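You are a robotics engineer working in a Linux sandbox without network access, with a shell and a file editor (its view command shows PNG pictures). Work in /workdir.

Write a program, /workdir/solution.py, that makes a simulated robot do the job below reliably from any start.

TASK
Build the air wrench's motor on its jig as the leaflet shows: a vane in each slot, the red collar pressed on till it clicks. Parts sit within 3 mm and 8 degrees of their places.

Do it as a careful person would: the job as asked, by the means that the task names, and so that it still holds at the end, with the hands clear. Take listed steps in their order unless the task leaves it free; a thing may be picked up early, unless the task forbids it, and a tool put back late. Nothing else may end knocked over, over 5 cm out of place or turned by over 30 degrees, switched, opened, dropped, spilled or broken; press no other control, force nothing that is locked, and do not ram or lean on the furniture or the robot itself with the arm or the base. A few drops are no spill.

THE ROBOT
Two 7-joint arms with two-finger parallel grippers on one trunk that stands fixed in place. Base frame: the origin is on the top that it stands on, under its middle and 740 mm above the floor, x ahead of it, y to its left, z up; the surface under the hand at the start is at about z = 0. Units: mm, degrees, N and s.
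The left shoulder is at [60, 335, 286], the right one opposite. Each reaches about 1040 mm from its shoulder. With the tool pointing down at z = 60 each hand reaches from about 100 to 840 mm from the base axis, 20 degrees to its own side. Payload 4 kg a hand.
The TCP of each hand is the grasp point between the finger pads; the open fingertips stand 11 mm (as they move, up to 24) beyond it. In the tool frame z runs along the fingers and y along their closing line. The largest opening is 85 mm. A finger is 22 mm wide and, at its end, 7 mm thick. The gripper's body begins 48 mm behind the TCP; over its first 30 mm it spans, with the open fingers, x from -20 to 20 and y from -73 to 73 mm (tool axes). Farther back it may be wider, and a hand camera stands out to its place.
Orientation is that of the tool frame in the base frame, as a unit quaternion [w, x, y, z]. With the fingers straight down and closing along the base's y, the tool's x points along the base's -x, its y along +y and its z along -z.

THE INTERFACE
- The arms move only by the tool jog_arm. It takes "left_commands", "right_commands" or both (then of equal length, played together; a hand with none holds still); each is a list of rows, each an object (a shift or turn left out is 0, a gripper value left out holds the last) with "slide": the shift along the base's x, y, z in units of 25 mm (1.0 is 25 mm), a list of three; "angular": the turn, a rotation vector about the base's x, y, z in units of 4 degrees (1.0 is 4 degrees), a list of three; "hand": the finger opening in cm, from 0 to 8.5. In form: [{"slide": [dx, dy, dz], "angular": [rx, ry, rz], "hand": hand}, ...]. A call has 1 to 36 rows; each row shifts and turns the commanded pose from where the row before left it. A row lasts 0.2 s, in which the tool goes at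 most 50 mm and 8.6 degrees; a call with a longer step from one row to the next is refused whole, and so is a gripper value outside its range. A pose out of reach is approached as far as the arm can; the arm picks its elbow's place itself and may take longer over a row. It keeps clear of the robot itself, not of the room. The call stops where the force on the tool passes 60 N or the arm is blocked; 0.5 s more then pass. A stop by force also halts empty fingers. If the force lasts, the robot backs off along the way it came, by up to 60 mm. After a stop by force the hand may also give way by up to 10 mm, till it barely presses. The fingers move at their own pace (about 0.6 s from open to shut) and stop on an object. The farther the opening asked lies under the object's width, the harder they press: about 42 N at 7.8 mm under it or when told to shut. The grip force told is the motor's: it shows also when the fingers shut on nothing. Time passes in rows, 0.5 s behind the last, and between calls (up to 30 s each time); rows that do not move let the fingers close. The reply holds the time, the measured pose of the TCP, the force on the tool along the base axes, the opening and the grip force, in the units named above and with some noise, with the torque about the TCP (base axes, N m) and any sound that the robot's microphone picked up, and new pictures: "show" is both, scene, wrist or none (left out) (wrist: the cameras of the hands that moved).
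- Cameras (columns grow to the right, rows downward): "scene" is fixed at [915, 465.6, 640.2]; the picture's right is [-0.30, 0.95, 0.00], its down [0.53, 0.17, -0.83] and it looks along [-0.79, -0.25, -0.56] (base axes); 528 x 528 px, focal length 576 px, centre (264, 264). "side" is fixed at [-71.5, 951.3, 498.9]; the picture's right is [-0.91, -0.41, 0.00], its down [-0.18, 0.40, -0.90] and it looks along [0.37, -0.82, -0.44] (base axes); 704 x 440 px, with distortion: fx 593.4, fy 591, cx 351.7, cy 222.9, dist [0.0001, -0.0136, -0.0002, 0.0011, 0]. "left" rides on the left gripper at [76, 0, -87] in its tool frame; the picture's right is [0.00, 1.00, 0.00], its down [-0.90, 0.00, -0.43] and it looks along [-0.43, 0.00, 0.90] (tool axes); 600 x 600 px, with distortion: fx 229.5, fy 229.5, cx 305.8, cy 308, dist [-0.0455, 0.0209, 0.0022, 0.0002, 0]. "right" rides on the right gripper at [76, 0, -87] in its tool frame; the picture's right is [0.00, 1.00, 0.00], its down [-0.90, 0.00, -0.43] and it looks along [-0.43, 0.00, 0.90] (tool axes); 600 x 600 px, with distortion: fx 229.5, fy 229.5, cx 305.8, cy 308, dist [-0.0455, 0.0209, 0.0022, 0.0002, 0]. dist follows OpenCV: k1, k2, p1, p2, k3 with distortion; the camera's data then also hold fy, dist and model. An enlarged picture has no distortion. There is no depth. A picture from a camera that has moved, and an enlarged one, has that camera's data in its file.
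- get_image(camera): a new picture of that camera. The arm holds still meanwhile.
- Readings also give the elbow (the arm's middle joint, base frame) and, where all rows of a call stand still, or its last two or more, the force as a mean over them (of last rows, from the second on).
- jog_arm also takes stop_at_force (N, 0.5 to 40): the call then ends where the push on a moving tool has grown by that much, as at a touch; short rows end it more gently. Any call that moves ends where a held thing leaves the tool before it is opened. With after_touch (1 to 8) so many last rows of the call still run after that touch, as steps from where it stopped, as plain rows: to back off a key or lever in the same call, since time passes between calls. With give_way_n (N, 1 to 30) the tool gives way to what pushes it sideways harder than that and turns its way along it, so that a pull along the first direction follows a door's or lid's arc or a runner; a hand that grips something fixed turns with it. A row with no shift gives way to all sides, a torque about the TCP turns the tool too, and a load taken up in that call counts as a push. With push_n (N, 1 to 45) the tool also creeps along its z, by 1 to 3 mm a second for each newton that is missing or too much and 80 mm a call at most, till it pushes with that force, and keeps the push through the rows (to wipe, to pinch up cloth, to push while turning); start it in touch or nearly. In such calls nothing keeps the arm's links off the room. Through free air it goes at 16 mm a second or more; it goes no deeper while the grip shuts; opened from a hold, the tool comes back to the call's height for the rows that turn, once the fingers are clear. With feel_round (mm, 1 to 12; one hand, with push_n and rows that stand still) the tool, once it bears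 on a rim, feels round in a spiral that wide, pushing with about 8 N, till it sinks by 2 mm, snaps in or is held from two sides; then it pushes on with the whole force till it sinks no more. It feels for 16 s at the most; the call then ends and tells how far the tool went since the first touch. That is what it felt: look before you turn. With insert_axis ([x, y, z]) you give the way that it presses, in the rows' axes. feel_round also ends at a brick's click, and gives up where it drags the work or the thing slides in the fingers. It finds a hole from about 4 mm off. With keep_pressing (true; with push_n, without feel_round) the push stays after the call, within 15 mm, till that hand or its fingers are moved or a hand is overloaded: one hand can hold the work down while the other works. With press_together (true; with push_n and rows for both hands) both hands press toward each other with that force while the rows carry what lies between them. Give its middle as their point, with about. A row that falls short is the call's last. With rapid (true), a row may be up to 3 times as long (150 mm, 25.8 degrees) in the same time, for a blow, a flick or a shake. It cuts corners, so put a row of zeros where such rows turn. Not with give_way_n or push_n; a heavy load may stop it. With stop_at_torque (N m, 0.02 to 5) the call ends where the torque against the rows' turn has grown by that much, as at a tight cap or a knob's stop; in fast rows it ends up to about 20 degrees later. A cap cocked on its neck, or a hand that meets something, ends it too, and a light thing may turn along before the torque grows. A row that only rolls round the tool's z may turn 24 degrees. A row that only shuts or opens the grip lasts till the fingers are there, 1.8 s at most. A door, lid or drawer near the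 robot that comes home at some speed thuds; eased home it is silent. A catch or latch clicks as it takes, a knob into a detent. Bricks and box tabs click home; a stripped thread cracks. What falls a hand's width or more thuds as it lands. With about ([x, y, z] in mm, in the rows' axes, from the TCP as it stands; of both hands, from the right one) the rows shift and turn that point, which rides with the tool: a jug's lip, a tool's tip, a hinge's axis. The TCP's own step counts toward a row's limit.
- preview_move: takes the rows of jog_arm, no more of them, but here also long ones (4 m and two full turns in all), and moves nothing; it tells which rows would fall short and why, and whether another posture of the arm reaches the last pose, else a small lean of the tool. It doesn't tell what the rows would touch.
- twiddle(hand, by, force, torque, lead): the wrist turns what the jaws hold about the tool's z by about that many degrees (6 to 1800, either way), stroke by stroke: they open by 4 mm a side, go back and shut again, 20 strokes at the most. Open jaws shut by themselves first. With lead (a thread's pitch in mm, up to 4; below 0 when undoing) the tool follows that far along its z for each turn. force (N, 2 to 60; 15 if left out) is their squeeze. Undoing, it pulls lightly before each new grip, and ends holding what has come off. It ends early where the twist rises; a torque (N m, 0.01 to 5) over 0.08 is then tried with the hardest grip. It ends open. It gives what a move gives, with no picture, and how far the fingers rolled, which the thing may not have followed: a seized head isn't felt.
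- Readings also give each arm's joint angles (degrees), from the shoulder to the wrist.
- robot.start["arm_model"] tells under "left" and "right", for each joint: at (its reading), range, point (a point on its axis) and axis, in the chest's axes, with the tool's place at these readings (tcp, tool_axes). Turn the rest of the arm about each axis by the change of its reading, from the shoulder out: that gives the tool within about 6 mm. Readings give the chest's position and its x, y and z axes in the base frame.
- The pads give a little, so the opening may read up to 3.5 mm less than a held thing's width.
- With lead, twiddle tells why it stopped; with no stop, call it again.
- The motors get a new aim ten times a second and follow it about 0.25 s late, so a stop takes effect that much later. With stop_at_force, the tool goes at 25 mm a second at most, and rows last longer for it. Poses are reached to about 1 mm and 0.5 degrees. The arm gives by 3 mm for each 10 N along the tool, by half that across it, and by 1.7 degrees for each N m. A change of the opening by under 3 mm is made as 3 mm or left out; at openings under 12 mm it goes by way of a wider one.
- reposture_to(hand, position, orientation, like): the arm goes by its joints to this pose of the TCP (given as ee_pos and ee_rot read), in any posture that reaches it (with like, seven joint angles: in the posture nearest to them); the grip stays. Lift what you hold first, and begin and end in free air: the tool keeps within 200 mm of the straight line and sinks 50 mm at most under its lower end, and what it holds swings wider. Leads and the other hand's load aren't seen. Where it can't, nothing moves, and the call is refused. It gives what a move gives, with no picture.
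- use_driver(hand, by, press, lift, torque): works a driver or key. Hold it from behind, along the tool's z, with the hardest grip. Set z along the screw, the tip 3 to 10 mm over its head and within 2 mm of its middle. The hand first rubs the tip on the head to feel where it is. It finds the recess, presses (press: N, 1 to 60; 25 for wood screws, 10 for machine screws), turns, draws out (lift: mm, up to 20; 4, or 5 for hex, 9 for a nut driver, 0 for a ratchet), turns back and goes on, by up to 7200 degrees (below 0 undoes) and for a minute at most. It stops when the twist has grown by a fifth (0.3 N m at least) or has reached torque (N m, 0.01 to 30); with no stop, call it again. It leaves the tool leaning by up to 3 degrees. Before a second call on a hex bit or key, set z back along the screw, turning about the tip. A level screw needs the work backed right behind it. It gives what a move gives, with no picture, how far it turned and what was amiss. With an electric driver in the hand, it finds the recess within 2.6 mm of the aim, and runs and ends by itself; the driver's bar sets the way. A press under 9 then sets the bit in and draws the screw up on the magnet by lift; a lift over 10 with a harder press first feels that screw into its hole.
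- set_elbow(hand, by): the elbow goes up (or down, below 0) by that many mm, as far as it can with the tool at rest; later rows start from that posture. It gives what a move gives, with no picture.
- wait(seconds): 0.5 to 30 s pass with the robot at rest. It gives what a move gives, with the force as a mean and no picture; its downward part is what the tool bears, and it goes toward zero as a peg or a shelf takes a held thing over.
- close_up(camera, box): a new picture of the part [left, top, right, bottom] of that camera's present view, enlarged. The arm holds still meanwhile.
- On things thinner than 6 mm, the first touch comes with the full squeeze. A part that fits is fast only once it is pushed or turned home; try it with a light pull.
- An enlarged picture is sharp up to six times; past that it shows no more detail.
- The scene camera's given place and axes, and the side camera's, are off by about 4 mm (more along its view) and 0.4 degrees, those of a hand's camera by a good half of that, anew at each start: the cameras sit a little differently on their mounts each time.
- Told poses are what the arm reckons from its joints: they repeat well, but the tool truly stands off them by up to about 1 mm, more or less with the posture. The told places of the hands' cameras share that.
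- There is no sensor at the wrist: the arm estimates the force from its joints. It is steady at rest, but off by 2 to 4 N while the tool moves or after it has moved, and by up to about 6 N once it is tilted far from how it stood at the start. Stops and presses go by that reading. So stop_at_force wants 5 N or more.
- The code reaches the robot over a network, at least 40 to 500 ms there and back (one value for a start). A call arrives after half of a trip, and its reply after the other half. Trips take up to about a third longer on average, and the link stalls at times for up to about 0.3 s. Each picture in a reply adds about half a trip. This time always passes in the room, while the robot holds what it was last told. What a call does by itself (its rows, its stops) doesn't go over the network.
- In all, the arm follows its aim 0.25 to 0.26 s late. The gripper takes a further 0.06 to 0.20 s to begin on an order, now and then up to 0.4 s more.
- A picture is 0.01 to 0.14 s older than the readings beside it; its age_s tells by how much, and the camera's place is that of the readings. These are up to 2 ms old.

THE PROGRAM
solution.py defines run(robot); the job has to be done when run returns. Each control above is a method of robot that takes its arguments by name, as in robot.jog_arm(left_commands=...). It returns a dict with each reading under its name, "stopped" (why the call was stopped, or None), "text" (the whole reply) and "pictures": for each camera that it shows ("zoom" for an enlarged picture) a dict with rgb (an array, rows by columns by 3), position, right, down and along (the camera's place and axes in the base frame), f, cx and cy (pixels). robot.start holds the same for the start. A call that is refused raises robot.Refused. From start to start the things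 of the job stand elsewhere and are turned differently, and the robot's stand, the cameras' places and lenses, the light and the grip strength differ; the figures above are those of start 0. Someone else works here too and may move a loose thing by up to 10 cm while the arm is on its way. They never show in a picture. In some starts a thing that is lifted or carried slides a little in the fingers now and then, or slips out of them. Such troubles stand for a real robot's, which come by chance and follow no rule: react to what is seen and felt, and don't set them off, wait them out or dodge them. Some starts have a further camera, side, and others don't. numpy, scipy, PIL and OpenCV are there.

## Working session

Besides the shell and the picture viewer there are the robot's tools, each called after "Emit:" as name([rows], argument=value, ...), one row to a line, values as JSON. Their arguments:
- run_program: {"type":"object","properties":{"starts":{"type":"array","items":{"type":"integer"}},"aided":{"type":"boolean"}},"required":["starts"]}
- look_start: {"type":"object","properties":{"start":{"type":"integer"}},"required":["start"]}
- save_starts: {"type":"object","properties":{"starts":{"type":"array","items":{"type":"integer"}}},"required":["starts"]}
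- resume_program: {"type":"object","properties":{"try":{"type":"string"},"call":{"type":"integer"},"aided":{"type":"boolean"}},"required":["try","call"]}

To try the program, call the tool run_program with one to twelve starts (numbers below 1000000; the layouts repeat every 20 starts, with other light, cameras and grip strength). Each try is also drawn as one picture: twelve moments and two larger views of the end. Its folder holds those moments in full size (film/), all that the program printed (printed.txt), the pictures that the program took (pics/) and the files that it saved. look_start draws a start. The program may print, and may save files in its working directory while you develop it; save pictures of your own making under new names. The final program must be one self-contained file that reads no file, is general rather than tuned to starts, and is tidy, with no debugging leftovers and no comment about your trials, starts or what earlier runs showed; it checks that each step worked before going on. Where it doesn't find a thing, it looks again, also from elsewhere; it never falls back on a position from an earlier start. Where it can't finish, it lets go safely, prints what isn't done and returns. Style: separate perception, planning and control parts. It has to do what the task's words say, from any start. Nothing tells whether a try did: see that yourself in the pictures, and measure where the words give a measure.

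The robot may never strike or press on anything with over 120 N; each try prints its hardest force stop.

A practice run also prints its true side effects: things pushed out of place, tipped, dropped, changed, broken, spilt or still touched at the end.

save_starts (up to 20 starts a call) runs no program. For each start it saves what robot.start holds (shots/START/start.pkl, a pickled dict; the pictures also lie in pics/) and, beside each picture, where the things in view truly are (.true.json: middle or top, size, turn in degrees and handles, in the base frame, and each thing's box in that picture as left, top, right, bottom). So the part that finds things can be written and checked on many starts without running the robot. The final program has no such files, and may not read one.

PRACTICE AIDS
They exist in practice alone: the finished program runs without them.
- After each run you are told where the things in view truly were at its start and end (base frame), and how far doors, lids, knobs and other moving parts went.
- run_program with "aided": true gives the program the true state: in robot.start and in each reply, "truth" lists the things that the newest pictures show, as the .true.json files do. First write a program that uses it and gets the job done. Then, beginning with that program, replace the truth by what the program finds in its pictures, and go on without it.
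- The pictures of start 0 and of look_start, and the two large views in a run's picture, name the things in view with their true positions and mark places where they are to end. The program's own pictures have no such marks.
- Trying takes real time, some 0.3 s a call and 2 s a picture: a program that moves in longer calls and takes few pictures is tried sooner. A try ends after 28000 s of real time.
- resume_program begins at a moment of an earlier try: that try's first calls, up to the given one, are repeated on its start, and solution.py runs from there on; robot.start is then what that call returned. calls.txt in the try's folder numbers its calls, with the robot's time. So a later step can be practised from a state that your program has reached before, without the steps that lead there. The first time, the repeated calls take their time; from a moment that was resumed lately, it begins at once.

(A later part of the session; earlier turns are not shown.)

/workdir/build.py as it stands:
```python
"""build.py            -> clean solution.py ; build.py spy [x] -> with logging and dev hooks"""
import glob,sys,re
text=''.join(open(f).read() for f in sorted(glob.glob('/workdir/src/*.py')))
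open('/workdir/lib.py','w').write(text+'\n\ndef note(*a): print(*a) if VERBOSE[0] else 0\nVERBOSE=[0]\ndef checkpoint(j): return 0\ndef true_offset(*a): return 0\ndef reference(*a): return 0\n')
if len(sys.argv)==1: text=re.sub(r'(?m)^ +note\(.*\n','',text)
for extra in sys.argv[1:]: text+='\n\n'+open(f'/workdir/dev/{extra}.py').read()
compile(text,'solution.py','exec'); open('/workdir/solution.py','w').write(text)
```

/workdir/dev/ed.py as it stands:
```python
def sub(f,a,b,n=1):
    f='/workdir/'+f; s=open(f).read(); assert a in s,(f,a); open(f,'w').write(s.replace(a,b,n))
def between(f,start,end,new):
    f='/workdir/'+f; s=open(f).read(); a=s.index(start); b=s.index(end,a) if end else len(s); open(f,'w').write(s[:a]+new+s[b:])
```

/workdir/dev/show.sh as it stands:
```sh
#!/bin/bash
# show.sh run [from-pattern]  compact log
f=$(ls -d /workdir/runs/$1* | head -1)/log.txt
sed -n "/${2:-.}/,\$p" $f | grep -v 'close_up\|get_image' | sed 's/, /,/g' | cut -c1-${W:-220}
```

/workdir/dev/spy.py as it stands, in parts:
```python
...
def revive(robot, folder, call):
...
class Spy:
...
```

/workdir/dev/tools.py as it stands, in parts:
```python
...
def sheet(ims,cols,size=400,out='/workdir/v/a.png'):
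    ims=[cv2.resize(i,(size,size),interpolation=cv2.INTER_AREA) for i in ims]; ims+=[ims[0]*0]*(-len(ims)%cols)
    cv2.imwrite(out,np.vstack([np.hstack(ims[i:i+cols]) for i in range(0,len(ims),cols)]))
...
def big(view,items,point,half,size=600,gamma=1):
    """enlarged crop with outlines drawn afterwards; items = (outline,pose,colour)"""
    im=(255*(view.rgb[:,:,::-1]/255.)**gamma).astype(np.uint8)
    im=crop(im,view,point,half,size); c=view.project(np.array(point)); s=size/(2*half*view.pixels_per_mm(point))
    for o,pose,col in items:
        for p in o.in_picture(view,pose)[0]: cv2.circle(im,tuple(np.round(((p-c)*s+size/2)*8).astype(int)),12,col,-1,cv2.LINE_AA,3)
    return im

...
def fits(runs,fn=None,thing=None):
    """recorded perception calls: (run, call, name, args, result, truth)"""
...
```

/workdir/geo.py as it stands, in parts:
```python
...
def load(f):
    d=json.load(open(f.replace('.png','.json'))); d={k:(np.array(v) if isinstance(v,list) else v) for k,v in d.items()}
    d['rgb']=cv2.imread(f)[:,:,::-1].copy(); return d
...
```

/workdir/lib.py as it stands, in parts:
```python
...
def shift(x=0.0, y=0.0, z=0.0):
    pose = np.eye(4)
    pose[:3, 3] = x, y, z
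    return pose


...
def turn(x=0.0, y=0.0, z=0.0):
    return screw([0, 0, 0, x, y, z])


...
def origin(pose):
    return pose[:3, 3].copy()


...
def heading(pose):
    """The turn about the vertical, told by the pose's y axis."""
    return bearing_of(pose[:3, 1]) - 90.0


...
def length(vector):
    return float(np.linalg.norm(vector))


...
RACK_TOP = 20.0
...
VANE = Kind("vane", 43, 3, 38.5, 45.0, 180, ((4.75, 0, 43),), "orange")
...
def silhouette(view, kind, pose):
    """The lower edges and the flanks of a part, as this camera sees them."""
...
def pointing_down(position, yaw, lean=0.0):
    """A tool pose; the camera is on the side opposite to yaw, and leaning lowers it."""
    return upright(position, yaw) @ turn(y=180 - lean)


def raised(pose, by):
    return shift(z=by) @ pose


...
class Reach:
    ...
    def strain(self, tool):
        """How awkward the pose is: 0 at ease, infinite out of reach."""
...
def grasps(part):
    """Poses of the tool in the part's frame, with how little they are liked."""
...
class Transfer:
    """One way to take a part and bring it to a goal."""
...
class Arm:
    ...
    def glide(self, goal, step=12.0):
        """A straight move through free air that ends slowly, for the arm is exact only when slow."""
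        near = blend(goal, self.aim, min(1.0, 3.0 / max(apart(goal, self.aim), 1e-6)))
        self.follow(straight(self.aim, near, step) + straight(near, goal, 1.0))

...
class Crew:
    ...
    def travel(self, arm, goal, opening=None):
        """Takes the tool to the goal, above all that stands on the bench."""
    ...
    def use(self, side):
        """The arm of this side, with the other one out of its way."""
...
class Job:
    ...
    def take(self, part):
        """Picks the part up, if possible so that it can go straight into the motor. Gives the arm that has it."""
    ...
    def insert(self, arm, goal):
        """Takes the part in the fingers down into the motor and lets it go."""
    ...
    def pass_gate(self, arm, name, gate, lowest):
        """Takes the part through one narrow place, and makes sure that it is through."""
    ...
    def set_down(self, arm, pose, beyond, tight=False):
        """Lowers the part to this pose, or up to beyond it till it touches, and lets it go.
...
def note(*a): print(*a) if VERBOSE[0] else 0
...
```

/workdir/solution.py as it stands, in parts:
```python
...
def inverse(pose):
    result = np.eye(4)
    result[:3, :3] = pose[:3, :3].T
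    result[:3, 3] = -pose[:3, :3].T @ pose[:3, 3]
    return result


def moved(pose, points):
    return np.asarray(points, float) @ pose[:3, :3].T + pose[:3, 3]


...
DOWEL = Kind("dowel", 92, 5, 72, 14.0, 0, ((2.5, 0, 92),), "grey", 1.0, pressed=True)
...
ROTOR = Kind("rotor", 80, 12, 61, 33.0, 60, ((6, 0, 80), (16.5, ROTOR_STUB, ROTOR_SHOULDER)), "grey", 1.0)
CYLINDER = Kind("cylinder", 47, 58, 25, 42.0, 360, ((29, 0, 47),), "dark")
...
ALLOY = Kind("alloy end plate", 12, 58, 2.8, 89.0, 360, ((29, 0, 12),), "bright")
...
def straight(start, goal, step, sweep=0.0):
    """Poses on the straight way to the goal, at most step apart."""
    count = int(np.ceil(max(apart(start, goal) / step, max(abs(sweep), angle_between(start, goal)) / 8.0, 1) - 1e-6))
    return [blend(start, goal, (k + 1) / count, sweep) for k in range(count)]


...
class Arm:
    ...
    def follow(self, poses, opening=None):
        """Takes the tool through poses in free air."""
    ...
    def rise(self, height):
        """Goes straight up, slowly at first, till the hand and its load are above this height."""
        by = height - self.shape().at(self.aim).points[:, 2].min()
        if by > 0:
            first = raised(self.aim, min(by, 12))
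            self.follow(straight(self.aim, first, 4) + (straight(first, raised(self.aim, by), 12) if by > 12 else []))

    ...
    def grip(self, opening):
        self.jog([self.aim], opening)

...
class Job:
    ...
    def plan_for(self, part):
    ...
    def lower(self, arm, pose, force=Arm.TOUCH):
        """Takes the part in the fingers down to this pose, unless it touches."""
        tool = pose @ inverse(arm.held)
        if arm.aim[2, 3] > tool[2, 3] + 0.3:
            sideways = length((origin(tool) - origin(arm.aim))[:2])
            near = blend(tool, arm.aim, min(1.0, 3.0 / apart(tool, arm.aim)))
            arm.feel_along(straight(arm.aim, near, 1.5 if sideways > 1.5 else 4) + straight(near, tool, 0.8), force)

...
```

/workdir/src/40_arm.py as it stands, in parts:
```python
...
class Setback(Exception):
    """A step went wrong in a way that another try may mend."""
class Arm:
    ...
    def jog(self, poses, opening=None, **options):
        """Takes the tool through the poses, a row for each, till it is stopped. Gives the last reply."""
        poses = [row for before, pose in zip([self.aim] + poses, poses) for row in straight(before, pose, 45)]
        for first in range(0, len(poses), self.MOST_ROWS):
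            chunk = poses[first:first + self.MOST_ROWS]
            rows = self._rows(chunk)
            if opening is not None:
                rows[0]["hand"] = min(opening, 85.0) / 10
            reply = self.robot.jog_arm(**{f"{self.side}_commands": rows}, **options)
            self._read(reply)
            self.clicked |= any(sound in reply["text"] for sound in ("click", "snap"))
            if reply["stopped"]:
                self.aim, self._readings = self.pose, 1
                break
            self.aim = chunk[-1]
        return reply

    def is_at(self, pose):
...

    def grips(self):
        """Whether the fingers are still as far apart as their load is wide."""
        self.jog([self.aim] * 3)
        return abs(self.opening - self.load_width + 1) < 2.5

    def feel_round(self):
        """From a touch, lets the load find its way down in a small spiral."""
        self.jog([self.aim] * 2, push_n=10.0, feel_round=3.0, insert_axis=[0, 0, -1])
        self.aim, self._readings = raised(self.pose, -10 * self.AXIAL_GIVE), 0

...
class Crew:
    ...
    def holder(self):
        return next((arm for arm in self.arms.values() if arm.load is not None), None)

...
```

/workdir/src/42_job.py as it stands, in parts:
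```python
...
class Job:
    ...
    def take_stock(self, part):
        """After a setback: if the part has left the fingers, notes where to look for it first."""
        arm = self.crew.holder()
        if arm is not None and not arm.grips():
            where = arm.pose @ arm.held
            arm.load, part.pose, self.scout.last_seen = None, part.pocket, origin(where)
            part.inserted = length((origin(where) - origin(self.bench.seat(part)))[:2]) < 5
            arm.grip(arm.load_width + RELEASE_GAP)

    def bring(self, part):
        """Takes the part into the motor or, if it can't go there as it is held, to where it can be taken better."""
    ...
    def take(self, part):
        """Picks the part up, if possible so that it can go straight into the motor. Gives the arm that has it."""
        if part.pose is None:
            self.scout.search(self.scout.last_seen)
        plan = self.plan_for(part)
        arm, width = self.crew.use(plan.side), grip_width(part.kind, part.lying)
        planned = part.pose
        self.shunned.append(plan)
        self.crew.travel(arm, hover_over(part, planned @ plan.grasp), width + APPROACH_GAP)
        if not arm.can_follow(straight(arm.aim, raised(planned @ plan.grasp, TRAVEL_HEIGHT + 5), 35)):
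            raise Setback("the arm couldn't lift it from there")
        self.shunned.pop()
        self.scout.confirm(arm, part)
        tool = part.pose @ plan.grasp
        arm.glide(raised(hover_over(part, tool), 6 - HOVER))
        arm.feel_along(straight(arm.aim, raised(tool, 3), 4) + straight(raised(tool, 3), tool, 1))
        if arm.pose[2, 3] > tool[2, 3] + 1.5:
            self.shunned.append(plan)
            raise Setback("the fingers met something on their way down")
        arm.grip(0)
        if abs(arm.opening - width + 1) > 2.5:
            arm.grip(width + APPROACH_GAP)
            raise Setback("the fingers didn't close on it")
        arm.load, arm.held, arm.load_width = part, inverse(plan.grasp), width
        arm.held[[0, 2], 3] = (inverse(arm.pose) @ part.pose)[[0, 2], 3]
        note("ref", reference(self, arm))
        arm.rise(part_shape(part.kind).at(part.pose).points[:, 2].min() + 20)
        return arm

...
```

```bash
cd /workdir && W=210 dev/show.sh 027 | sed 's/ q \[[^]]*\]//; s/  */ /g; s/\[ /[/g; s/ \]/]/g' | grep -v '^confirm\|^ref\|set_elbow' | awk '/^ #/{ if ($0 ~ /stop_at/ && $0 !~ /stopped/) next; for(i=1;i<=NF;i++) if($i=="w") w=$(i+1); if (w+0>10) next} {print}' | cut -c1-150 | head -90
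```

```text
== vane -30
 #221 t315.1 l n1 0.0 [149.8,-122.8,59.5] F [0.6,-1.4,-0.5] g 28.6 w 2.9 
 #222 t316.5 l n4 [150.4,-122.5,79.4] F [0.8,-2.0,0.7] g 28.5 w 2.9 
hold [7.76 0.41 51.02] moved [-0.27 0.41 -0.5] [-0.06 -0.52 0.] fit 1.0 true ([-0.5,0.1,0.9],0) tilt 0.37
 #225 t319.9 l n12 [110.3,150.2,190.3] F [0.2,-3.3,-0.2] g 29.0 w 2.9 
hold [7.56 0.16 51.11] moved [-0.2 -0.24 0.09] [-0.06 -0.39 0.] fit 1.0 true ([-0.8,-0.8,0.7],0) tilt 0.76
 #227 t321.7 l n5 [110.2,149.6,170.6] F [0.9,-1.1,0.6] g 28.5 w 2.9 
 #228 t323.3 l n5 [109.9,150.2,150.2] F [-0.4,-1.0,0.3] g 28.8 w 2.9 
 #229 t325.0 l n5 [110.3,149.7,129.9] F [-0.4,-0.9,0.3] g 27.8 w 2.9 
hold [7.56 0.05 50.89] moved [0. -0.12 -0.22] [0.07 0. 0.] fit 1.0 true ([-1.2,0.3,0.5],0) tilt 0.84
 #232 t328.3 l n11 [149.4,-123.2,178.6] F [-0.3,-1.7,-1.0] g 29.1 w 2.9 
 #233 t329.5 l n3 [150.1,-122.8,79.3] F [-1.2,0.4,1.4] g 28.9 w 2.9 
hold [7.82 0.57 52.75] moved [0.26 0.52 1.86] [-0.14 0.52 -0.] fit 1.0 true ([-0.9,-0.3,0.1],0) tilt 0.31
lowered [149.79 -131.22 8.29] [149.8 -130.98 8.]
== vane 90
 #247 t346.9 l n1 0.0 [150.1,-92.4,59.3] F [1.9,-0.6,1.3] g 28.9 w 2.9 
 #248 t348.3 l n4 [149.8,-92.7,79.7] F [0.6,-1.6,0.0] g 28.7 w 2.9 
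hold [8. 0.04 50.7] moved [-0.16 0.04 -0.62] [-0. -0.3 0.] fit 1.0 true ([-0.9,-0.2,0.5],0) tilt 0.21
 #251 t351.7 l n12 [110.1,150.6,189.3] F [1.2,-1.0,-0.8] g 28.6 w 2.9 
hold [7.71 0.24 50.66] moved [-0.29 0.21 -0.04] [-0.06 -0.56 0.] fit 1.0 true ([-0.5,-0.1,0.1],0) tilt 0.8
 #253 t353.5 l n5 [109.9,150.2,169.8] F [1.1,-0.9,1.3] g 28.6 w 2.9 
 #254 t355.1 l n5 [109.4,150.3,149.9] F [0.3,-0.5,2.4] g 29.0 w 2.9 
 #255 t356.7 l n5 [109.9,149.9,130.1] F [0.4,-1.0,0.5] g 28.8 w 2.9 
hold [7.8 0.07 51.09] moved [0.09 -0.17 0.43] [0.06 0.17 0.] fit 1.0 true ([-0.2,-0.2,-0.5],0) tilt 0.62
 #258 t360.0 l n11 [149.9,-92.9,179.5] F [-0.1,-0.9,0.0] g 28.9 w 2.9 
 #259 t361.3 l n3 [149.3,-92.6,79.3] F [-0.6,-1.2,-0.3] g 28.1 w 2.9 
hold [7.87 0.19 50.77] moved [0.07 0.11 -0.32] [-0.03 0.14 -0.] fit 1.0 true ([-0.8,0.1,0.0],0) tilt 0.39
lowered [149.52 -101.13 8.49] [149.83 -100.7 8.]
== vane -90
 #273 t378.5 l n1 0.0 [150.0,-63.2,58.8] F [0.0,-1.2,-0.2] g 28.4 w 2.9 
 #274 t379.9 l n4 [149.9,-62.7,78.5] F [-0.8,-2.0,-1.8] g 28.7 w 2.9 
hold [7.31 0.35 51.1] moved [0.04 0.35 0.28] [-0.33 0.08 -0.] fit 1.0 true ([-0.1,-0.2,-0.1],0) tilt 0.24
 #277 t383.1 l n11 [109.5,150.0,189.5] F [0.5,-1.9,-0.6] g 28.7 w 2.9 
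hold [7.02 0.32 50.92] moved [-0.29 -0.03 -0.18] [0.1 -0.57 -0.] fit 1.0 true ([-0.3,-0.6,0.1],0) tilt 0.25
 #279 t384.9 l n5 [110.2,150.4,169.6] F [0.2,-0.3,-0.4] g 29.0 w 2.9 
 #280 t386.5 l n5 [109.7,149.6,150.0] F [1.1,-1.9,0.6] g 28.7 w 2.9 
 #281 t388.1 l n5 [109.9,149.5,129.5] F [1.9,-0.5,1.6] g 29.0 w 2.9 
hold [7.06 0.19 50.88] moved [0.04 -0.13 -0.04] [0.17 0.08 0.] fit 1.0 true ([-0.8,-0.2,0.1],0) tilt 0.33
 #284 t391.3 l n10 [149.6,-62.8,178.7] F [1.1,-0.7,1.0] g 29.1 w 2.9 
 #285 t392.5 l n3 [149.9,-62.5,78.9] F [0.2,-0.4,0.9] g 29.1 w 2.9 
hold [7.11 0.38 50.95] moved [0.05 0.19 0.07] [0.03 0.09 0.] fit 1.0 true ([-0.9,-0.4,0.5],0) tilt 0.1
lowered [149.76 -70.94 7.62] [149.86 -70.62 8.]
== vane 150
 #299 t409.6 l n1 0.0 [149.8,-32.9,59.3] F [0.3,-1.2,0.4] g 28.5 w 2.9 
 #300 t411.0 l n4 [150.2,-33.0,79.1] F [0.5,-1.6,-1.6] g 28.7 w 2.9 
hold [7.39 0.16 51.22] moved [-0.14 0.16 -0.12] [0.16 -0.26 -0.] fit 1.0 true ([-0.7,-0.1,-0.6],0) tilt 0.17
 #303 t414.0 l n10 [109.8,149.7,189.8] F [-0.7,-0.8,-0.3] g 29.0 w 2.9 
hold [6.99 0.31 50.75] moved [-0.41 0.15 -0.47] [-0.26 -0.78 0.] fit 1.0 true ([-0.8,-0.4,0.6],0) tilt 0.89
 #305 t415.8 l n5 [110.1,149.9,169.5] F [-1.6,-1.1,0.1] g 28.6 w 2.9 
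 #306 t417.4 l n5 [110.0,150.0,149.3] F [1.4,-0.2,0.0] g 29.0 w 2.9 
 #307 t419.0 l n5 [110.2,149.9,129.8] F [1.0,-0.5,0.1] g 28.7 w 2.9 
hold [7.08 0.1 50.49] moved [0.09 -0.21 -0.26] [0.08 0.18 0.] fit 1.0 true ([-0.5,0.1,0.8],0) tilt 0.88
 #310 t421.8 l n9 [149.6,-32.7,178.7] F [-1.0,-1.6,-1.2] g 29.2 w 2.9 
 #311 t423.0 l n3 [149.9,-32.7,79.4] F [-0.1,-1.3,0.0] g 28.8 w 2.9 
hold [7.29 0.43 50.81] moved [0.21 0.32 0.32] [-0.05 0.42 -0.] fit 1.0 true ([-1.2,-0.5,0.1],0) tilt 0.39
lowered [150.24 -40.58 8.33] [149.94 -40.72 8.]
== vane -150
 #325 t440.2 l n1 0.0 [149.5,-2.0,59.4] F [0.5,-1.2,0.2] g 28.6 w 2.9 
 #326 t441.6 l n4 [150.4,-2.3,79.2] F [1.4,0.3,0.3] g 28.6 w 2.9 
hold [8.51 0.16 50.95] moved [-0.09 0.16 -0.45] [0. -0.16 0.] fit 1.0 true ([-0.8,0.2,0.7],0) tilt 0.26
 #329 t444.3 l n9 [109.8,149.9,189.6] F [-0.3,-1.3,0.3] g 29.0 w 2.9 
hold [8.19 0.17 50.47] moved [-0.32 0.01 -0.48] [-0.09 -0.62 0.] fit 1.0 true ([-0.6,-0.4,0.6],0) tilt 0.72
 #331 t446.2 l n5 [109.9,149.9,170.1] F [-0.9,0.7,0.6] g 28.8 w 2.9 
 #332 t447.8 l n5 [109.7,150.3,150.3] F [-1.4,0.5,-1.3] g 29.0 w 2.9 
 #333 t449.4 l n5 [110.1,149.9,129.9] F [0.3,-2.6,0.4] g 28.9 w 2.9 
hold [8.27 0.3 50.69] moved [0.07 0.13 0.22] [-0.07 0.14 -0.] fit 1.0 true ([-0.6,-0.2,0.7],0) tilt 0.76
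 #336 t452.0 l n8 [150.3,-2.6,178.4] F [-0.1,-0.7,0.3] g 28.4 w 2.9 
 #337 t453.2 l n3 [149.6,-2.6,79.1] F [-1.1,-1.2,0.7] g 29.0 w 2.9 
hold [8.51 0.07 51.14] moved [0.25 -0.23 0.45] [0.18 0.49 0.] fit 1.0 true ([-1.2,-0.6,0.5],0) tilt 0.2
 #341 t458.7 l n6 {'stop_at_force': 7.0} [150.0,-1.8,59.2] F [-1.5,-0.6,2.8] g 28.4 w 2.9 stopped in row 6 (left hand): TOUCH 
lowered [149.95 -10.46 8.09] [149.97 -10.6 8.]
== vane -30
 #351 t470.3 l n1 0.0 [149.3,-122.6,59.5] F [2.1,-0.9,0.7] g 28.3 w 2.9 
 #352 t471.7 l n4 [149.3,-122.1,79.8] F [0.2,-1.5,-0.4] g 28.5 w 2.9 
hold [8.26 -0.01 52.23] moved [0.08 -0.01 0.73] [0.28 0.15 0.] fit 1.0 true ([-0.3,0.3,-0.9],0) tilt 0.32
 #355 t475.1 l n12 [110.0,150.5,189.9] F [0.2,-2.2,0.9] g 28.6 w 2.9 
hold [7.9 0.27 51.76] moved [-0.36 0.28 -0.47] [-0.38 -0.67 0.] fit 1.0 true ([-0.6,-0.1,-0.4],0) tilt 0.44
 #357 t476.9 l n5 [110.3,149.9,169.3] F [-0.9,-1.7,-0.3] g 28.9 w 2.9 
 #358 t478.5 l n5 [110.1,149.7,149.8] F [0.8,-2.2,-0.6] g 28.8 w 2.9 
 #359 t480.1 l n5 [110.2,150.2,129.8] F [0.3,-2.3,-0.8] g 29.0 w 2.9 
hold [8.01 0.27 51.48] moved [0.11 0. -0.28] [0.02 0.21 0.] fit 1.0 true ([-0.9,0.0,-0.2],0) tilt 0.32
 #362 t483.3 l n11 [148.8,-122.7,179.2] F [-1.5,0.1,0.0] g 29.0 w 2.9 
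 #363 t484.6 l n3 [149.4,-122.7,79.3] F [0.4,-1.2,0.9] g 28.9 w 2.9 
hold [11.47 0.85 46.26] moved [3.46 0.58 -5.22] [-0.07 6.94 -0.] fit 0.91 true ([-1.7,-0.4,7.4],0) tilt 6.63
 #366 t488.6 l n5 {'stop_at_force': 7.0} [149.4,-125.5,75.6] F [-0.1,-1.0,0.4] g 28.5 w 2.9 stopped in row 5 (left hand): TOUCH 
 #367 t489.8 l n7 {'stop_at_force': 7.0} [149.9,-124.6,75.6] F [0.2,-0.8,-0.7] g 28.6 w 2.9 stopped in row 3 (left hand): TOUCH 
 #368 t491.2 l n4 [150.5,-125.0,78.7] F [1.0,-1.0,-0.4] g 28.4 w 2.9 
 #369 t493.8 l n10 [150.0,-124.6,169.8] F [0.3,0.1,-0.5] g 29.2 w 2.9 
SETBACK it didn't go in
== vane 90
```

```bash
cd /workdir && W=210 dev/show.sh 027 '#369 ' | sed 's/ q \[[^]]*\]//; s/  */ /g; s/\[ /[/g; s/ \]/]/g' | grep -v '^ref\|set_elbow' | cut -c1-170 | head -48; python3 - <<'E'
import sys; sys.path.insert(0,'dev')
from tools import *
ims=[]
for run,n,name,a,res,tr in fits('027','measure_held'):
    if n>=356 and n<=400:
        view,kind,tool,held,opening=a[:5]; pose=tool@res[0]
        T=tr if isinstance(tr,list) else tr['things']
        print(n,res[1],[ (np.round(t['centre'],1).tolist(),t['tilt']) for t in T if 'vane' in t['name'] and length(t['centre']-origin(pose@shift(z=21.5)))<15], origin(pose@shift(z=21.5)), origin(tool@held@shift(z=21.5)))
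        ims.append(big(view,[(silhouette(view,kind,pose),pose,(0,255,0))],origin(pose@shift(z=21)),30,400))
sheet(ims[:6],3)
E
```

```text
 #369 t493.8 l n10 [150.0,-124.6,169.8] F [0.3,0.1,-0.5] g 29.2 w 2.9 
SETBACK it didn't go in
== vane 90
 #371 t494.9 l n2 1.7 [149.1,-92.2,152.3] F [1.1,-1.8,0.1] g 0.1 w 16.8 
 #372 t495.9 l n2 [149.9,-93.1,88.9] F [0.5,-1.2,-0.2] g 0.0 w 16.8 
confirm [152.79 -100.79 8.] -268.84 was [149.83 -100.7 8.] -269.93 fit 0.96 colours 1.0
 #375 t497.8 l n4 [152.4,-92.8,82.1] F [-0.5,-1.1,1.6] g 0.1 w 16.8 
 #376 t500.0 l n8 {'stop_at_force': 7.0} [152.9,-92.3,59.8] F [0.3,-1.4,0.9] g 0.0 w 16.8 
 #377 t501.2 l n1 0.0 [150.8,-92.3,59.9] F [-2.7,-1.6,0.9] g 29.1 w 3.2 
 #378 t502.6 l n4 [152.0,-92.7,80.0] F [1.4,-1.8,-0.3] g 28.8 w 2.9 
hold [8.43 -0.02 52.01] moved [-0.1 -0.02 0.12] [-0.59 -0.19 0.] fit 1.0 true ([-0.2,-0.5,-0.5],0) tilt 0.47
 #381 t506.0 l n12 [109.9,151.2,189.4] F [1.1,-0.3,-0.1] g 28.9 w 2.9 
hold [8.2 0.1 51.72] moved [-0.22 0.12 -0.29] [0.39 -0.42 -0.] fit 1.0 true ([-0.3,0.1,0.2],0) tilt 0.54
 #383 t507.8 l n5 [110.0,149.8,169.8] F [0.8,-0.8,0.5] g 29.0 w 2.9 
 #384 t509.4 l n5 [109.7,150.5,149.5] F [0.6,-1.9,0.1] g 29.1 w 2.9 
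 #385 t511.0 l n5 [110.6,150.3,129.6] F [-0.2,-2.2,0.7] g 29.2 w 2.9 
hold [8.12 0.5 51.27] moved [-0.08 0.41 -0.45] [-0.02 -0.16 0.] fit 1.0 true ([-1.1,-0.6,0.8],0) tilt 0.77
 #388 t515.0 l n11 [153.3,-92.2,178.8] F [0.0,0.0,1.1] g 29.2 w 2.9 
 #390 t518.3 l n3 [152.7,-92.2,80.4] F [0.6,-1.0,-0.3] g 29.0 w 2.9 
hold [11.55 0.52 46.92] moved [3.43 0.01 -4.35] [-0.12 6.84 -0.] fit 0.86 true ([-1.5,-0.4,6.9],0) tilt 6.08
 #392 t520.8 l n7 {'stop_at_force': 7.0} [153.2,-94.0,76.3] F [0.8,-0.3,-0.3] g 28.9 w 2.9 stopped in row 7 (left hand): TOUCH 
 #393 t521.9 l n5 {'stop_at_force': 7.0} [153.1,-94.0,76.3] F [0.5,-0.3,0.0] g 28.6 w 2.9 stopped in row 3 (left hand): TOUCH 
 #394 t523.0 l n7 {'stop_at_force': 7.0} [153.2,-94.0,76.3] F [0.7,-0.4,-0.1] g 28.8 w 2.9 stopped in row 3 (left hand): TOUCH 
 #395 t524.5 l n4 [152.2,-95.0,79.5] F [0.5,0.9,0.0] g 28.7 w 2.9 
 #396 t527.2 l n10 [152.5,-94.5,170.2] F [-0.5,-1.0,-1.3] g 28.6 w 2.9 
SETBACK it didn't go in
== vane -90
 #398 t528.4 l n2 1.7 [149.2,-62.0,152.6] F [0.2,-1.5,0.2] g 0.0 w 16.8 ['heard: thud']
 #399 t529.4 l n2 [149.5,-62.3,88.9] F [-1.8,-1.0,0.9] g 0.0 w 16.8 
confirm [149.75 -70.86 8.] -269.86 was [149.86 -70.62 8.] -269.95 fit 1.0 colours 1.0
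 #402 t531.2 l n4 [149.3,-63.1,81.3] F [-1.0,-2.4,0.0] g 0.1 w 16.8 
 #403 t533.5 l n8 {'stop_at_force': 7.0} [149.7,-62.8,59.1] F [0.2,-3.0,1.8] g 0.2 w 16.8 
 #404 t534.7 l n1 0.0 [149.8,-62.7,59.8] F [0.5,-3.0,2.5] g 28.5 w 2.9 
 #405 t536.1 l n4 [149.6,-63.0,80.1] F [0.2,-1.3,0.0] g 28.6 w 2.9 
hold [7.72 -0.19 52.31] moved [-0.21 -0.19 0.48] [0.13 -0.4 -0.] fit 0.92 true ([0.0,-0.2,-0.7],0) tilt 0.28
 #408 t539.2 l n11 [109.5,150.3,189.8] F [1.2,-1.0,-1.3] g 28.7 w 2.9 
hold [7.64 0.11 52.18] moved [-0.08 0.3 -0.13] [-0.16 -0.16 0.] fit 1.0 true ([-0.7,-0.5,-0.8],0) tilt 0.24
 #410 t541.0 l n5 [110.0,149.8,169.9] F [1.3,-0.4,-1.6] g 28.6 w 2.9 
 #411 t542.7 l n5 [110.0,150.2,150.2] F [0.0,-1.4,-0.6] g 28.6 w 2.9 
 #412 t544.3 l n5 [109.5,150.4,130.4] F [-0.6,-1.2,0.6] g 28.8 w 2.9 
hold [7.76 0.15 52.28] moved [0.12 0.04 0.1] [-0.02 0.22 -0.] fit 1.0 true ([-0.6,-0.6,-0.4],0) tilt 0.19
 #415 t547.2 l n10 [150.0,-63.0,179.7] F [-1.1,-1.8,-0.9] g 28.7 w 2.9 
 #416 t548.5 l n3 [149.8,-62.5,79.3] F [1.1,0.0,0.8] g 28.5 w 2.9 
hold [7.9 0.2 51.29] moved [0.15 0.05 -0.99] [-0.01 0.27 -0.] fit 0.97 true ([-0.5,-0.3,0.5],0) tilt 0.02
 #418 t550.3 l n5 {'stop_at_force': 7.0} [149.8,-63.6,73.2] F [0.5,-0.4,2.4] g 28.8 w 2.9 
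 #419 t551.9 l n5 {'stop_at_force': 7.0} [150.0,-63.2,67.0] F [0.2,-0.8,2.3] g 28.7 w 2.9 
 #420 t553.7 l n6 {'stop_at_force': 7.0} [150.2,-63.2,59.8] F [0.2,0.5,5.5] g 29.2 w 2.9 
lowered [150.19 -71.39 8.56] [149.75 -70.86 8.]
356 1.0 [([110.0, 143.0, 160.0], 0)] [109.9  142.36 159.65] [110.04 142.26 159.18]
360 1.0 [([110.0, 143.0, 100.0], 0)] [110.05 142.07  99.82] [110.06 142.11  99.54]
364 0.9099692106246948 [([149.0, -130.0, 47.0], 0)] [ 148.63 -131.69   54.4 ] [ 149.18 -130.82   49.32]
379 1.0 [([153.0, -101.0, 50.0], 0)] [ 152.52 -101.19   49.49] [ 152.28 -101.23   49.61]
382 1.0 [([110.0, 143.0, 159.0], 0)] [110.11 142.73 159.19] [110.38 142.67 158.9 ]
386 1.0 [([111.0, 143.0, 99.0], 0)] [110.45 141.88  99.83] [110.85 141.87  99.38]
391 0.8614151477813721 [([153.0, -100.0, 48.0], 0)] [ 152.59 -101.48   54.86] [ 152.55 -100.62   50.63]
```

View /workdir/v/a.png

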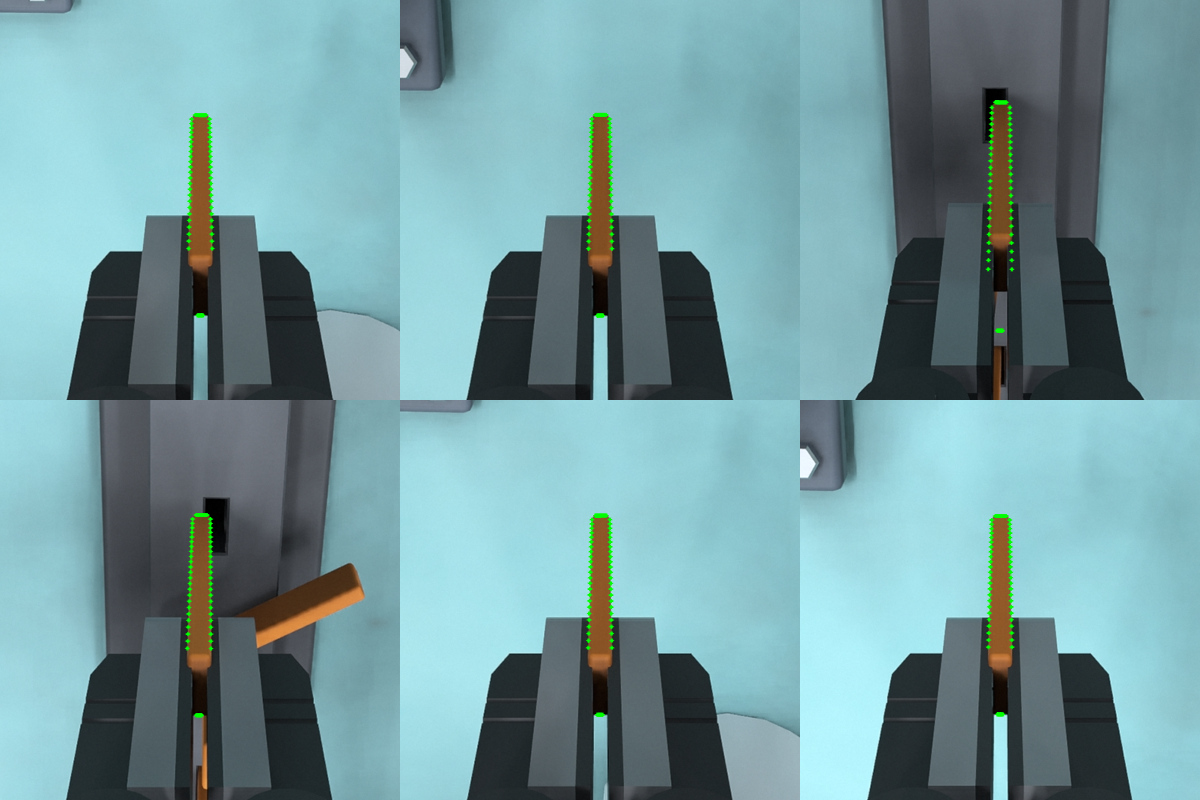

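```bash
cd /workdir
cat > dev/x_slip.py <<'E'

def run(robot):
    spy = Spy(robot)
    job = revive(spy, "025_start4", 213)
    todo = [p for p in job.bench.parts if p.kind is VANE and not p.built]
    arm = job.crew.use("left")
    def true_z():
        spy.get_image(camera="left")
        t = min((t for t in spy.last_truth if "vane" in t["name"]), key=lambda t: length(t["centre"] - origin(arm.pose @ arm.held @ shift(z=21.5))))
        return round(float(arm.pose[2, 3] + 1e-9 - t["centre"][2]), 1), t["tilt"]
    part = todo.pop(0)
    for depth in [7] * 7 + [10] * 5 + [4.5] * 6:
        try:
            grasp = raised(next(g for g, d in grasps(part)), 4.5 - depth)
            if arm.reach.strain(part.pocket @ grasp) > arm.reach.strain(part.pocket @ turn(z=180) @ grasp): grasp = turn(z=180) @ grasp
            job.plan_for = lambda part: Transfer(0, "left", grasp, None)
            job.take(part)
            home = arm.aim; zs = [true_z()]
            for k in range(2):
                job.crew.travel(arm, pointing_down([110, 150, 190], heading(home))); 
                arm.glide(raised(arm.aim, -30))
                zs.append(true_z())
                job.crew.travel(arm, raised(home, 5)); zs.append(true_z())
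            note("== depth", depth, zs)
            goal = part.pocket
            job.pass_gate(arm, "rest", raised(goal, RACK_TOP - goal[2, 3]), goal[2, 3])
            job.set_down(arm, goal, 1.5)
        except Setback as s:
            note("== depth", depth, "SETBACK", s, arm.opening); arm.load = None
            if not todo: return
            part = todo.pop(0)
E
python3 build.py spy x_slip
```

```text
(no output)
```

Emit:
resume_program(try="025_start4", call=213, aided=true)

```text
start 4: the program ran to its end; ended at 923 s after 528 calls; force stops 0; side effects: none; picture: runs/028_start4/film.png
truly, at the start (base frame, mm): long dowel middle [265.0, 260.0, 54.0], turned -90.0 degrees; bronze end plate middle [139.0, 215.0, 8.0], turned -170.0 degrees; slotted rotor middle [322.0, 175.0, 40.0], turned 31.0 degrees; motor cylinder middle [89.0, 123.0, 24.0], turned 168.0 degrees; fibre vane middle [150.0, -10.0, 30.0], turned -90.0 degrees; fibre vane middle [150.0, -40.0, 30.0], turned -90.0 degrees; fibre vane middle [150.0, -70.0, 30.0], turned -90.0 degrees; fibre vane middle [150.0, -100.0, 30.0], turned -90.0 degrees; fibre vane middle [150.0, -130.0, 30.0], turned -90.0 degrees; fibre vane middle [150.0, -160.0, 30.0], turned -90.0 degrees; alloy end plate middle [253.0, 19.0, 6.0], turned -109.0 degrees; rotor bearing middle [243.0, -69.0, 4.0], turned 72.0 degrees; snap collar middle [261.0, -175.0, 5.0], turned -57.0 degrees; leaflet middle [500.0, 112.0, 133.0], turned -89.0 degrees; tool oil tin middle [557.0, -450.0, 55.0], turned -76.0 degrees
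truly, at the end (base frame, mm): long dowel middle [219.0, 109.0, 60.0], turned -90.0 degrees; bronze end plate middle [195.0, 110.0, 38.0], turned -89.0 degrees; slotted rotor middle [195.0, 110.0, 73.0], turned 30.0 degrees; motor cylinder middle [196.0, 110.0, 66.0], turned -91.0 degrees; fibre vane middle [150.0, -10.0, 30.0], turned -90.0 degrees; fibre vane middle [150.0, -40.0, 30.0], turned -89.0 degrees; fibre vane middle [150.0, -70.0, 30.0], turned -88.0 degrees; fibre vane middle [206.0, -67.0, 2.0], turned 100.0 degrees; fibre vane middle [150.0, -130.0, 30.0], turned -89.0 degrees; alloy end plate middle [253.0, 19.0, 6.0], turned -109.0 degrees; rotor bearing middle [243.0, -69.0, 4.0], turned 72.0 degrees; snap collar middle [261.0, -175.0, 5.0], turned -57.0 degrees; leaflet middle [500.0, 112.0, 133.0], turned -89.0 degrees
```

```bash
cd /workdir && grep '^== \|left the tool' runs/028*/log.txt | sed 's/ q \[[^]]*\]//' | cut -c1-170
```

```text
== depth 7 [(38.9, 0), (39.0, 0), (38.8, 0), (38.9, 0), (38.1, 0)]
== depth 7 [(38.8, 0), (38.8, 0), (39.5, 0), (39.3, 0), (39.4, 0)]
== depth 7 [(38.4, 0), (38.8, 0), (38.1, 0), (38.8, 0), (38.2, 0)]
== depth 7 [(38.9, 1), (39.1, 0), (39.4, 0), (39.4, 0), (38.8, 0)]
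  #348 t465.8 l n4   [150.2, -123.0, 88.8] F [0.5, -1.3, -1.1] g 27.6 w 0.0 stopped in row 4 (left hand): the held thing left the tool; the commanded pose is now the meas
== depth 7 SETBACK the left arm didn't get through: stopped in row 4 (left hand): the held thing left the tool; the commanded pose is now the measured one 0.0
== depth 7 [(38.9, 1), (39.5, 1), (40.7, 0), (40.4, 0), (40.2, 0)]
== depth 7 [(39.1, 0), (39.2, 0), (39.6, 0), (39.4, 0), (39.4, 0)]
== depth 10 [(35.4, 1), (36.1, 0), (35.9, 0), (35.5, 0), (35.7, 0)]
== depth 10 SETBACK it didn't go in 2.9
== depth 10 [(36.3, 0), (36.4, 0), (35.7, 0), (35.9, 0), (36.5, 0)]
== depth 10 [(36.4, 1), (36.1, 0), (35.8, 0), (36.0, 0), (35.8, 0)]
== depth 10 [(36.0, 0), (35.5, 0), (35.3, 0), (35.4, 0), (35.6, 0)]
== depth 10 [(36.4, 1), (36.6, 0), (35.8, 0), (36.2, 0), (36.9, 0)]
  #580 t739.6 l n4   [149.7, -63.0, 90.9] F [1.3, -1.1, -0.2] g 26.8 w 0.0 stopped in row 4 (left hand): the held thing left the tool; the commanded pose is now the measu
== depth 4.5 SETBACK the left arm didn't get through: stopped in row 4 (left hand): the held thing left the tool; the commanded pose is now the measured one 0.0
== depth 4.5 [(41.1, 1), (41.5, 0), (40.9, 0), (41.1, 0), (42.0, 0)]
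== depth 4.5 [(41.4, 0), (41.0, 0), (41.4, 0), (41.3, 0), (41.3, 0)]
== depth 4.5 [(41.6, 1), (41.6, 1), (42.2, 1), (41.2, 1), (40.8, 1)]
== depth 4.5 [(41.0, 0), (41.4, 0), (41.8, 0), (41.0, 0), (41.1, 1)]
== depth 4.5 [(40.9, 0), (40.9, 0), (41.2, 0), (41.0, 0), (40.3, 0)]
```

```bash
cd /workdir
python3 - <<'E'
import sys; sys.path.insert(0,'dev')
from ed import *
sub('src/40_arm.py','''            if reply["stopped"]:
                self.aim, self._readings = self.pose, 1
                break
            self.aim = chunk[-1]
        return reply
''','''            self.aim, self._readings = (self.pose, 1) if reply["stopped"] else (chunk[-1], self._readings)
            if self.load is not None and not self.grips(self.load_width):
                raise Setback("it slipped out of the fingers")
            if reply["stopped"]:
                break
        return reply
''')
between('src/40_arm.py','    def grips(self):','    def feel_round','''    def grips(self, width):
        """Whether the fingers stand as far apart as they would on a thing of this width."""
        return abs(self.opening - width + 0.4) < min(2.5, width / 2)

''')
sub('src/42_job.py','if arm is not None and not arm.grips():','if arm is not None and not arm.grips(arm.load_width):')
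sub('src/42_job.py','if abs(arm.opening - width + 1) > 2.5:','if not arm.grips(width):')
open('dev/slip.py','w').write('''

_SLIP = dict(left=None, plan=[])
_plain_jog, _plain_take = Arm.jog, Job.take
def _take(self, part):
    arm = _plain_take(self, part)
    _SLIP["left"] = _SLIP["plan"].pop(0) if _SLIP["plan"] else None
    return arm
def _jog(self, poses, opening=None, **options):
    """practice only: lets go when the load's path has come within so many mm of the end of its way"""
    if self.load is not None and _SLIP["left"] is not None:
        seat = _SLIP["job"].bench.seat(self.load)
        where, amount = _SLIP["left"]
        for k, pose in enumerate(poses):
            p = origin(pose @ self.held); off = length((p - origin(seat))[:2])
            if (where == "far" and off < amount and p[2] > 100) or (where == "over" and off < 3 and p[2] < amount) or (where == "up" and p[2] > amount):
                _SLIP["left"] = None
                load, self.load = self.load, None
                _plain_jog(self, poses[:k + 1], opening, **options)
                _plain_jog(self, [self.aim], self.opening + 4); _plain_jog(self, [self.aim], 0)
                self.load = load
                self.robot.get_image(camera="scene"); a = self.robot.last_truth; self.robot.get_image(camera=self.side)
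                jig = _SLIP["job"].bench.jig
                seen = {tuple(t["centre"]): t for t in a + self.robot.last_truth if load.kind.name.split()[0] in t["name"]}
                note("== INJECTED", load.kind.name, where, amount, "from", moved(inverse(jig), p).round(), "->", [(moved(inverse(jig), c).round().astype(int).tolist(), t["tilt"]) for c, t in seen.items() if not (abs(c[2] - 30) < 1.5 and t["tilt"] < 5)])
                raise Setback("it slipped out of the fingers")
    return _plain_jog(self, poses, opening, **options)
Arm.jog, Job.take = _jog, _take
''')
open('dev/x_slip.py','w').write('''
def run(robot):
    job = _SLIP["job"] = revive(Spy(robot), "025_start4", 213)
    _SLIP["plan"] = PLAN
    for part in [p for p in job.bench.parts if not p.built and p.kind is not ALLOY]:
        try: job.bring(part)
        except Setback as s:
            note("SETBACK", s); arm = job.crew.holder()
            if arm: arm.load = None
            part.pose = None
''')
E
python3 build.py spy slip x_slip; sed -i 's/= PLAN/= [("up", 45), ("up", 100), ("far", 70), ("far", 42), ("over", 125), ("far", 42), ("over", 125)]/' solution.py
```

```text
(no output)
```

Emit:
resume_program(try="025_start4", call=213, aided=true)

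```text
start 4: the program ran to its end; ended at 413 s after 105 calls; force stops 0; side effects: vm collar on the floor; picture: runs/029_start4/film.png
truly, at the start (base frame, mm): long dowel middle [265.0, 260.0, 54.0], turned -90.0 degrees; bronze end plate middle [139.0, 215.0, 8.0], turned -170.0 degrees; slotted rotor middle [322.0, 175.0, 40.0], turned 31.0 degrees; motor cylinder middle [89.0, 123.0, 24.0], turned 168.0 degrees; fibre vane middle [150.0, -10.0, 30.0], turned -90.0 degrees; fibre vane middle [150.0, -40.0, 30.0], turned -90.0 degrees; fibre vane middle [150.0, -70.0, 30.0], turned -90.0 degrees; fibre vane middle [150.0, -100.0, 30.0], turned -90.0 degrees; fibre vane middle [150.0, -130.0, 30.0], turned -90.0 degrees; fibre vane middle [150.0, -160.0, 30.0], turned -90.0 degrees; alloy end plate middle [253.0, 19.0, 6.0], turned -109.0 degrees; rotor bearing middle [243.0, -69.0, 4.0], turned 72.0 degrees; snap collar middle [261.0, -175.0, 5.0], turned -57.0 degrees; leaflet middle [500.0, 112.0, 133.0], turned -89.0 degrees; tool oil tin middle [557.0, -450.0, 55.0], turned -76.0 degrees
truly, at the end (base frame, mm):
```

```bash
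cd /workdir && grep '^== \|left the tool\|SETB' runs/029*/log.txt | sed 's/ q \[[^]]*\]//' | cut -c1-250; python3 build.py spy slip x_slip; sed -i 's/= PLAN/= [("up", 60), ("far", 50), ("far", 25), ("over", 105), ("far", 15), ("far", 25), ("far", 12)]/' solution.py
```

```text
== INJECTED vane up 45 from [ -45. -240.   61.] -> [([11, 6, 67], 0)]
SETBACK it slipped out of the fingers
  #237 t328.8 l n4   [149.7, -109.0, 90.8] F [-1.8, -1.9, -1.1] g 26.9 w 0.0 stopped in row 4 (left hand): the held thing left the tool; the commanded pose is now the measured one 
SETBACK it slipped out of the fingers
== INJECTED vane up 100 from [ -45. -180.  128.] -> [([-51, -180, 38], 20)]
SETBACK it slipped out of the fingers
== INJECTED vane far 70 from [ 15. -56. 128.] -> [([17, -135, 2], 90), ([-51, -180, 38], 20)]
SETBACK it slipped out of the fingers
== INJECTED vane far 42 from [  9. -36. 128.] -> [([-28, -42, 12], 90), ([17, -135, 2], 90), ([-51, -180, 38], 20)]
SETBACK it slipped out of the fingers
== INJECTED bearing over 125 from [ -3.   0. 121.] -> [([-82, -10, 6], 169)]
SETBACK it slipped out of the fingers
== INJECTED collar far 42 from [-27. -31. 128.] -> [([66, -285, 5], 0)]
SETBACK it slipped out of the fingers
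```

Emit:
resume_program(try="025_start4", call=213, aided=true)

```text
start 4: the program ran to its end; ended at 430 s after 115 calls; force stops 0; side effects: none; picture: runs/030_start4/film.png
truly, at the start (base frame, mm): long dowel middle [265.0, 260.0, 54.0], turned -90.0 degrees; bronze end plate middle [139.0, 215.0, 8.0], turned -170.0 degrees; slotted rotor middle [322.0, 175.0, 40.0], turned 31.0 degrees; motor cylinder middle [89.0, 123.0, 24.0], turned 168.0 degrees; fibre vane middle [150.0, -10.0, 30.0], turned -90.0 degrees; fibre vane middle [150.0, -40.0, 30.0], turned -90.0 degrees; fibre vane middle [150.0, -70.0, 30.0], turned -90.0 degrees; fibre vane middle [150.0, -100.0, 30.0], turned -90.0 degrees; fibre vane middle [150.0, -130.0, 30.0], turned -90.0 degrees; fibre vane middle [150.0, -160.0, 30.0], turned -90.0 degrees; alloy end plate middle [253.0, 19.0, 6.0], turned -109.0 degrees; rotor bearing middle [243.0, -69.0, 4.0], turned 72.0 degrees; snap collar middle [261.0, -175.0, 5.0], turned -57.0 degrees; leaflet middle [500.0, 112.0, 133.0], turned -89.0 degrees; tool oil tin middle [557.0, -450.0, 55.0], turned -76.0 degrees
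truly, at the end (base frame, mm): long dowel middle [219.0, 109.0, 60.0], turned -90.0 degrees; bronze end plate middle [195.0, 110.0, 38.0], turned -89.0 degrees; slotted rotor middle [195.0, 110.0, 73.0], turned 30.0 degrees; motor cylinder middle [196.0, 110.0, 66.0], turned -91.0 degrees; fibre vane middle [102.0, 103.0, 2.0], turned -104.0 degrees; fibre vane middle [75.0, 61.0, 2.0], turned -106.0 degrees; fibre vane middle [186.0, 32.0, 5.0], turned -90.0 degrees; fibre vane middle [193.0, -71.0, 5.0], turned -6.0 degrees; fibre vane middle [149.0, -130.0, 30.0], turned -90.0 degrees; fibre vane middle [206.0, 116.0, 67.0], turned 31.0 degrees; alloy end plate middle [253.0, 19.0, 6.0], turned -109.0 degrees; rotor bearing middle [173.0, 110.0, 93.0], turned 78.0 degrees; snap collar middle [106.0, 214.0, 5.0], turned 165.0 degrees; leaflet middle [500.0, 112.0, 133.0], turned -89.0 degrees
```

```bash
cd /workdir && grep '^== \|left the tool\|SETB' runs/030*/log.txt | sed 's/ q \[[^]]*\]//' | cut -c1-280
```

```text
== INJECTED vane up 60 from [ -45. -240.   61.] -> [([11, 6, 67], 0)]
SETBACK it slipped out of the fingers
== INJECTED vane far 50 from [ -1. -37. 128.] -> [([-2, -181, 5], 90), ([11, 6, 67], 0)]
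SETBACK it slipped out of the fingers
== INJECTED vane far 25 from [  1. -30. 128.] -> [([-9, -78, 5], 90), ([-2, -181, 5], 90), ([11, 6, 67], 0)]
SETBACK it slipped out of the fingers
  #269 t368.8 l n19   [203.6, 56.9, 190.9] F [-0.7, -0.2, -0.2] g 27.4 w 0.0 stopped in row 15 (left hand): the held thing left the tool; the commanded pose is now the measured one ['heard: thud']
SETBACK it slipped out of the fingers
== INJECTED vane far 15 from [ -8.  -5. 123.] -> [([-93, -7, 2], 90), ([-120, -49, 2], 90), ([-9, -78, 5], 90), ([-2, -181, 5], 90), ([11, 6, 67], 0)]
SETBACK it slipped out of the fingers
== INJECTED bearing far 25 from [-21.  -0. 122.] -> [([-22, 0, 93], 0)]
SETBACK it slipped out of the fingers
== INJECTED collar far 12 from [ -3.   0. 122.] -> [([-89, 104, 5], 0)]
SETBACK it slipped out of the fingers
```

```bash
cd /workdir
grep '^== ' runs/025_start4/log.txt | head -3 | cut -c1-60
cat > dev/x_slip.py <<'E'

def run(robot):
    spy = Spy(robot)
    job = revive(spy, "025_start4", CALL)
    def true_z(arm, kind):
        spy.get_image(camera=arm.side)
        t = next(t for t in spy.last_truth if kind.name.split()[0] in t["name"] and not (kind is ROTOR and "bearing" in t["name"]))
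        return round(float(arm.pose[2, 3] + 1e-9 - t["centre"][2]), 1), t["tilt"]
    for kind, n in ((ALLOY, 8), (CYLINDER, 6), (ROTOR, 6), (DOWEL, 6)):
        part = job.bench.part(kind)
        plan = job.plan_for(part)
        for k in range(n):
            try:
                job.plan_for, keep = (lambda part: plan), job.plan_for
                try: arm = job.take(part)
                finally: job.plan_for = keep
                home, goal = arm.aim, part.pose
                up = raised(home, 25 if kind is not DOWEL else 90)
                zs = [true_z(arm, kind)]
                arm.follow(straight(arm.aim, up, 30) + sum([straight(a, b, 35) for a, b in zip([up] + [shift(x=d) @ up for d in (-60, 60, -60, 60)], [shift(x=d) @ up for d in (-60, 60, -60, 60, 0)])], []))
                zs.append(true_z(arm, kind))
                arm.glide(home); zs.append(true_z(arm, kind))
                note("== lift", kind.name, zs)
                job.lower(arm, raised(goal, -1.5))
                arm.load = None; arm.grip(arm.load_width + 12)
                job.crew.travel, keep2 = (lambda arm, tool, opening=None: arm.follow(straight(arm.aim, tool, 12), opening)), job.crew.__dict__.get("travel")
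            except Setback as s:
                note("== lift", kind.name, "SETBACK", s); arm = job.crew.arms[job.crew.busy]; arm.load = None; arm.grip(85)
        job.crew.__dict__.pop("travel", None); arm.rise(130)
E
N=$(grep '^== ' runs/025_start4/log.txt | head -1 | grep -o '@[0-9]*' | tr -d @); echo $N; python3 build.py spy x_slip; sed -i "s/, CALL)/, $N)/" solution.py
```

```text
== dowel 0.0 @57 cpu 5 
== bronze end plate 0.0 @91 cpu 6 dow(23,0,60 y0 t1)
== bronze end plate 0.0 @96 cpu 6 dow(23,0,60 y0 t1)
57
```

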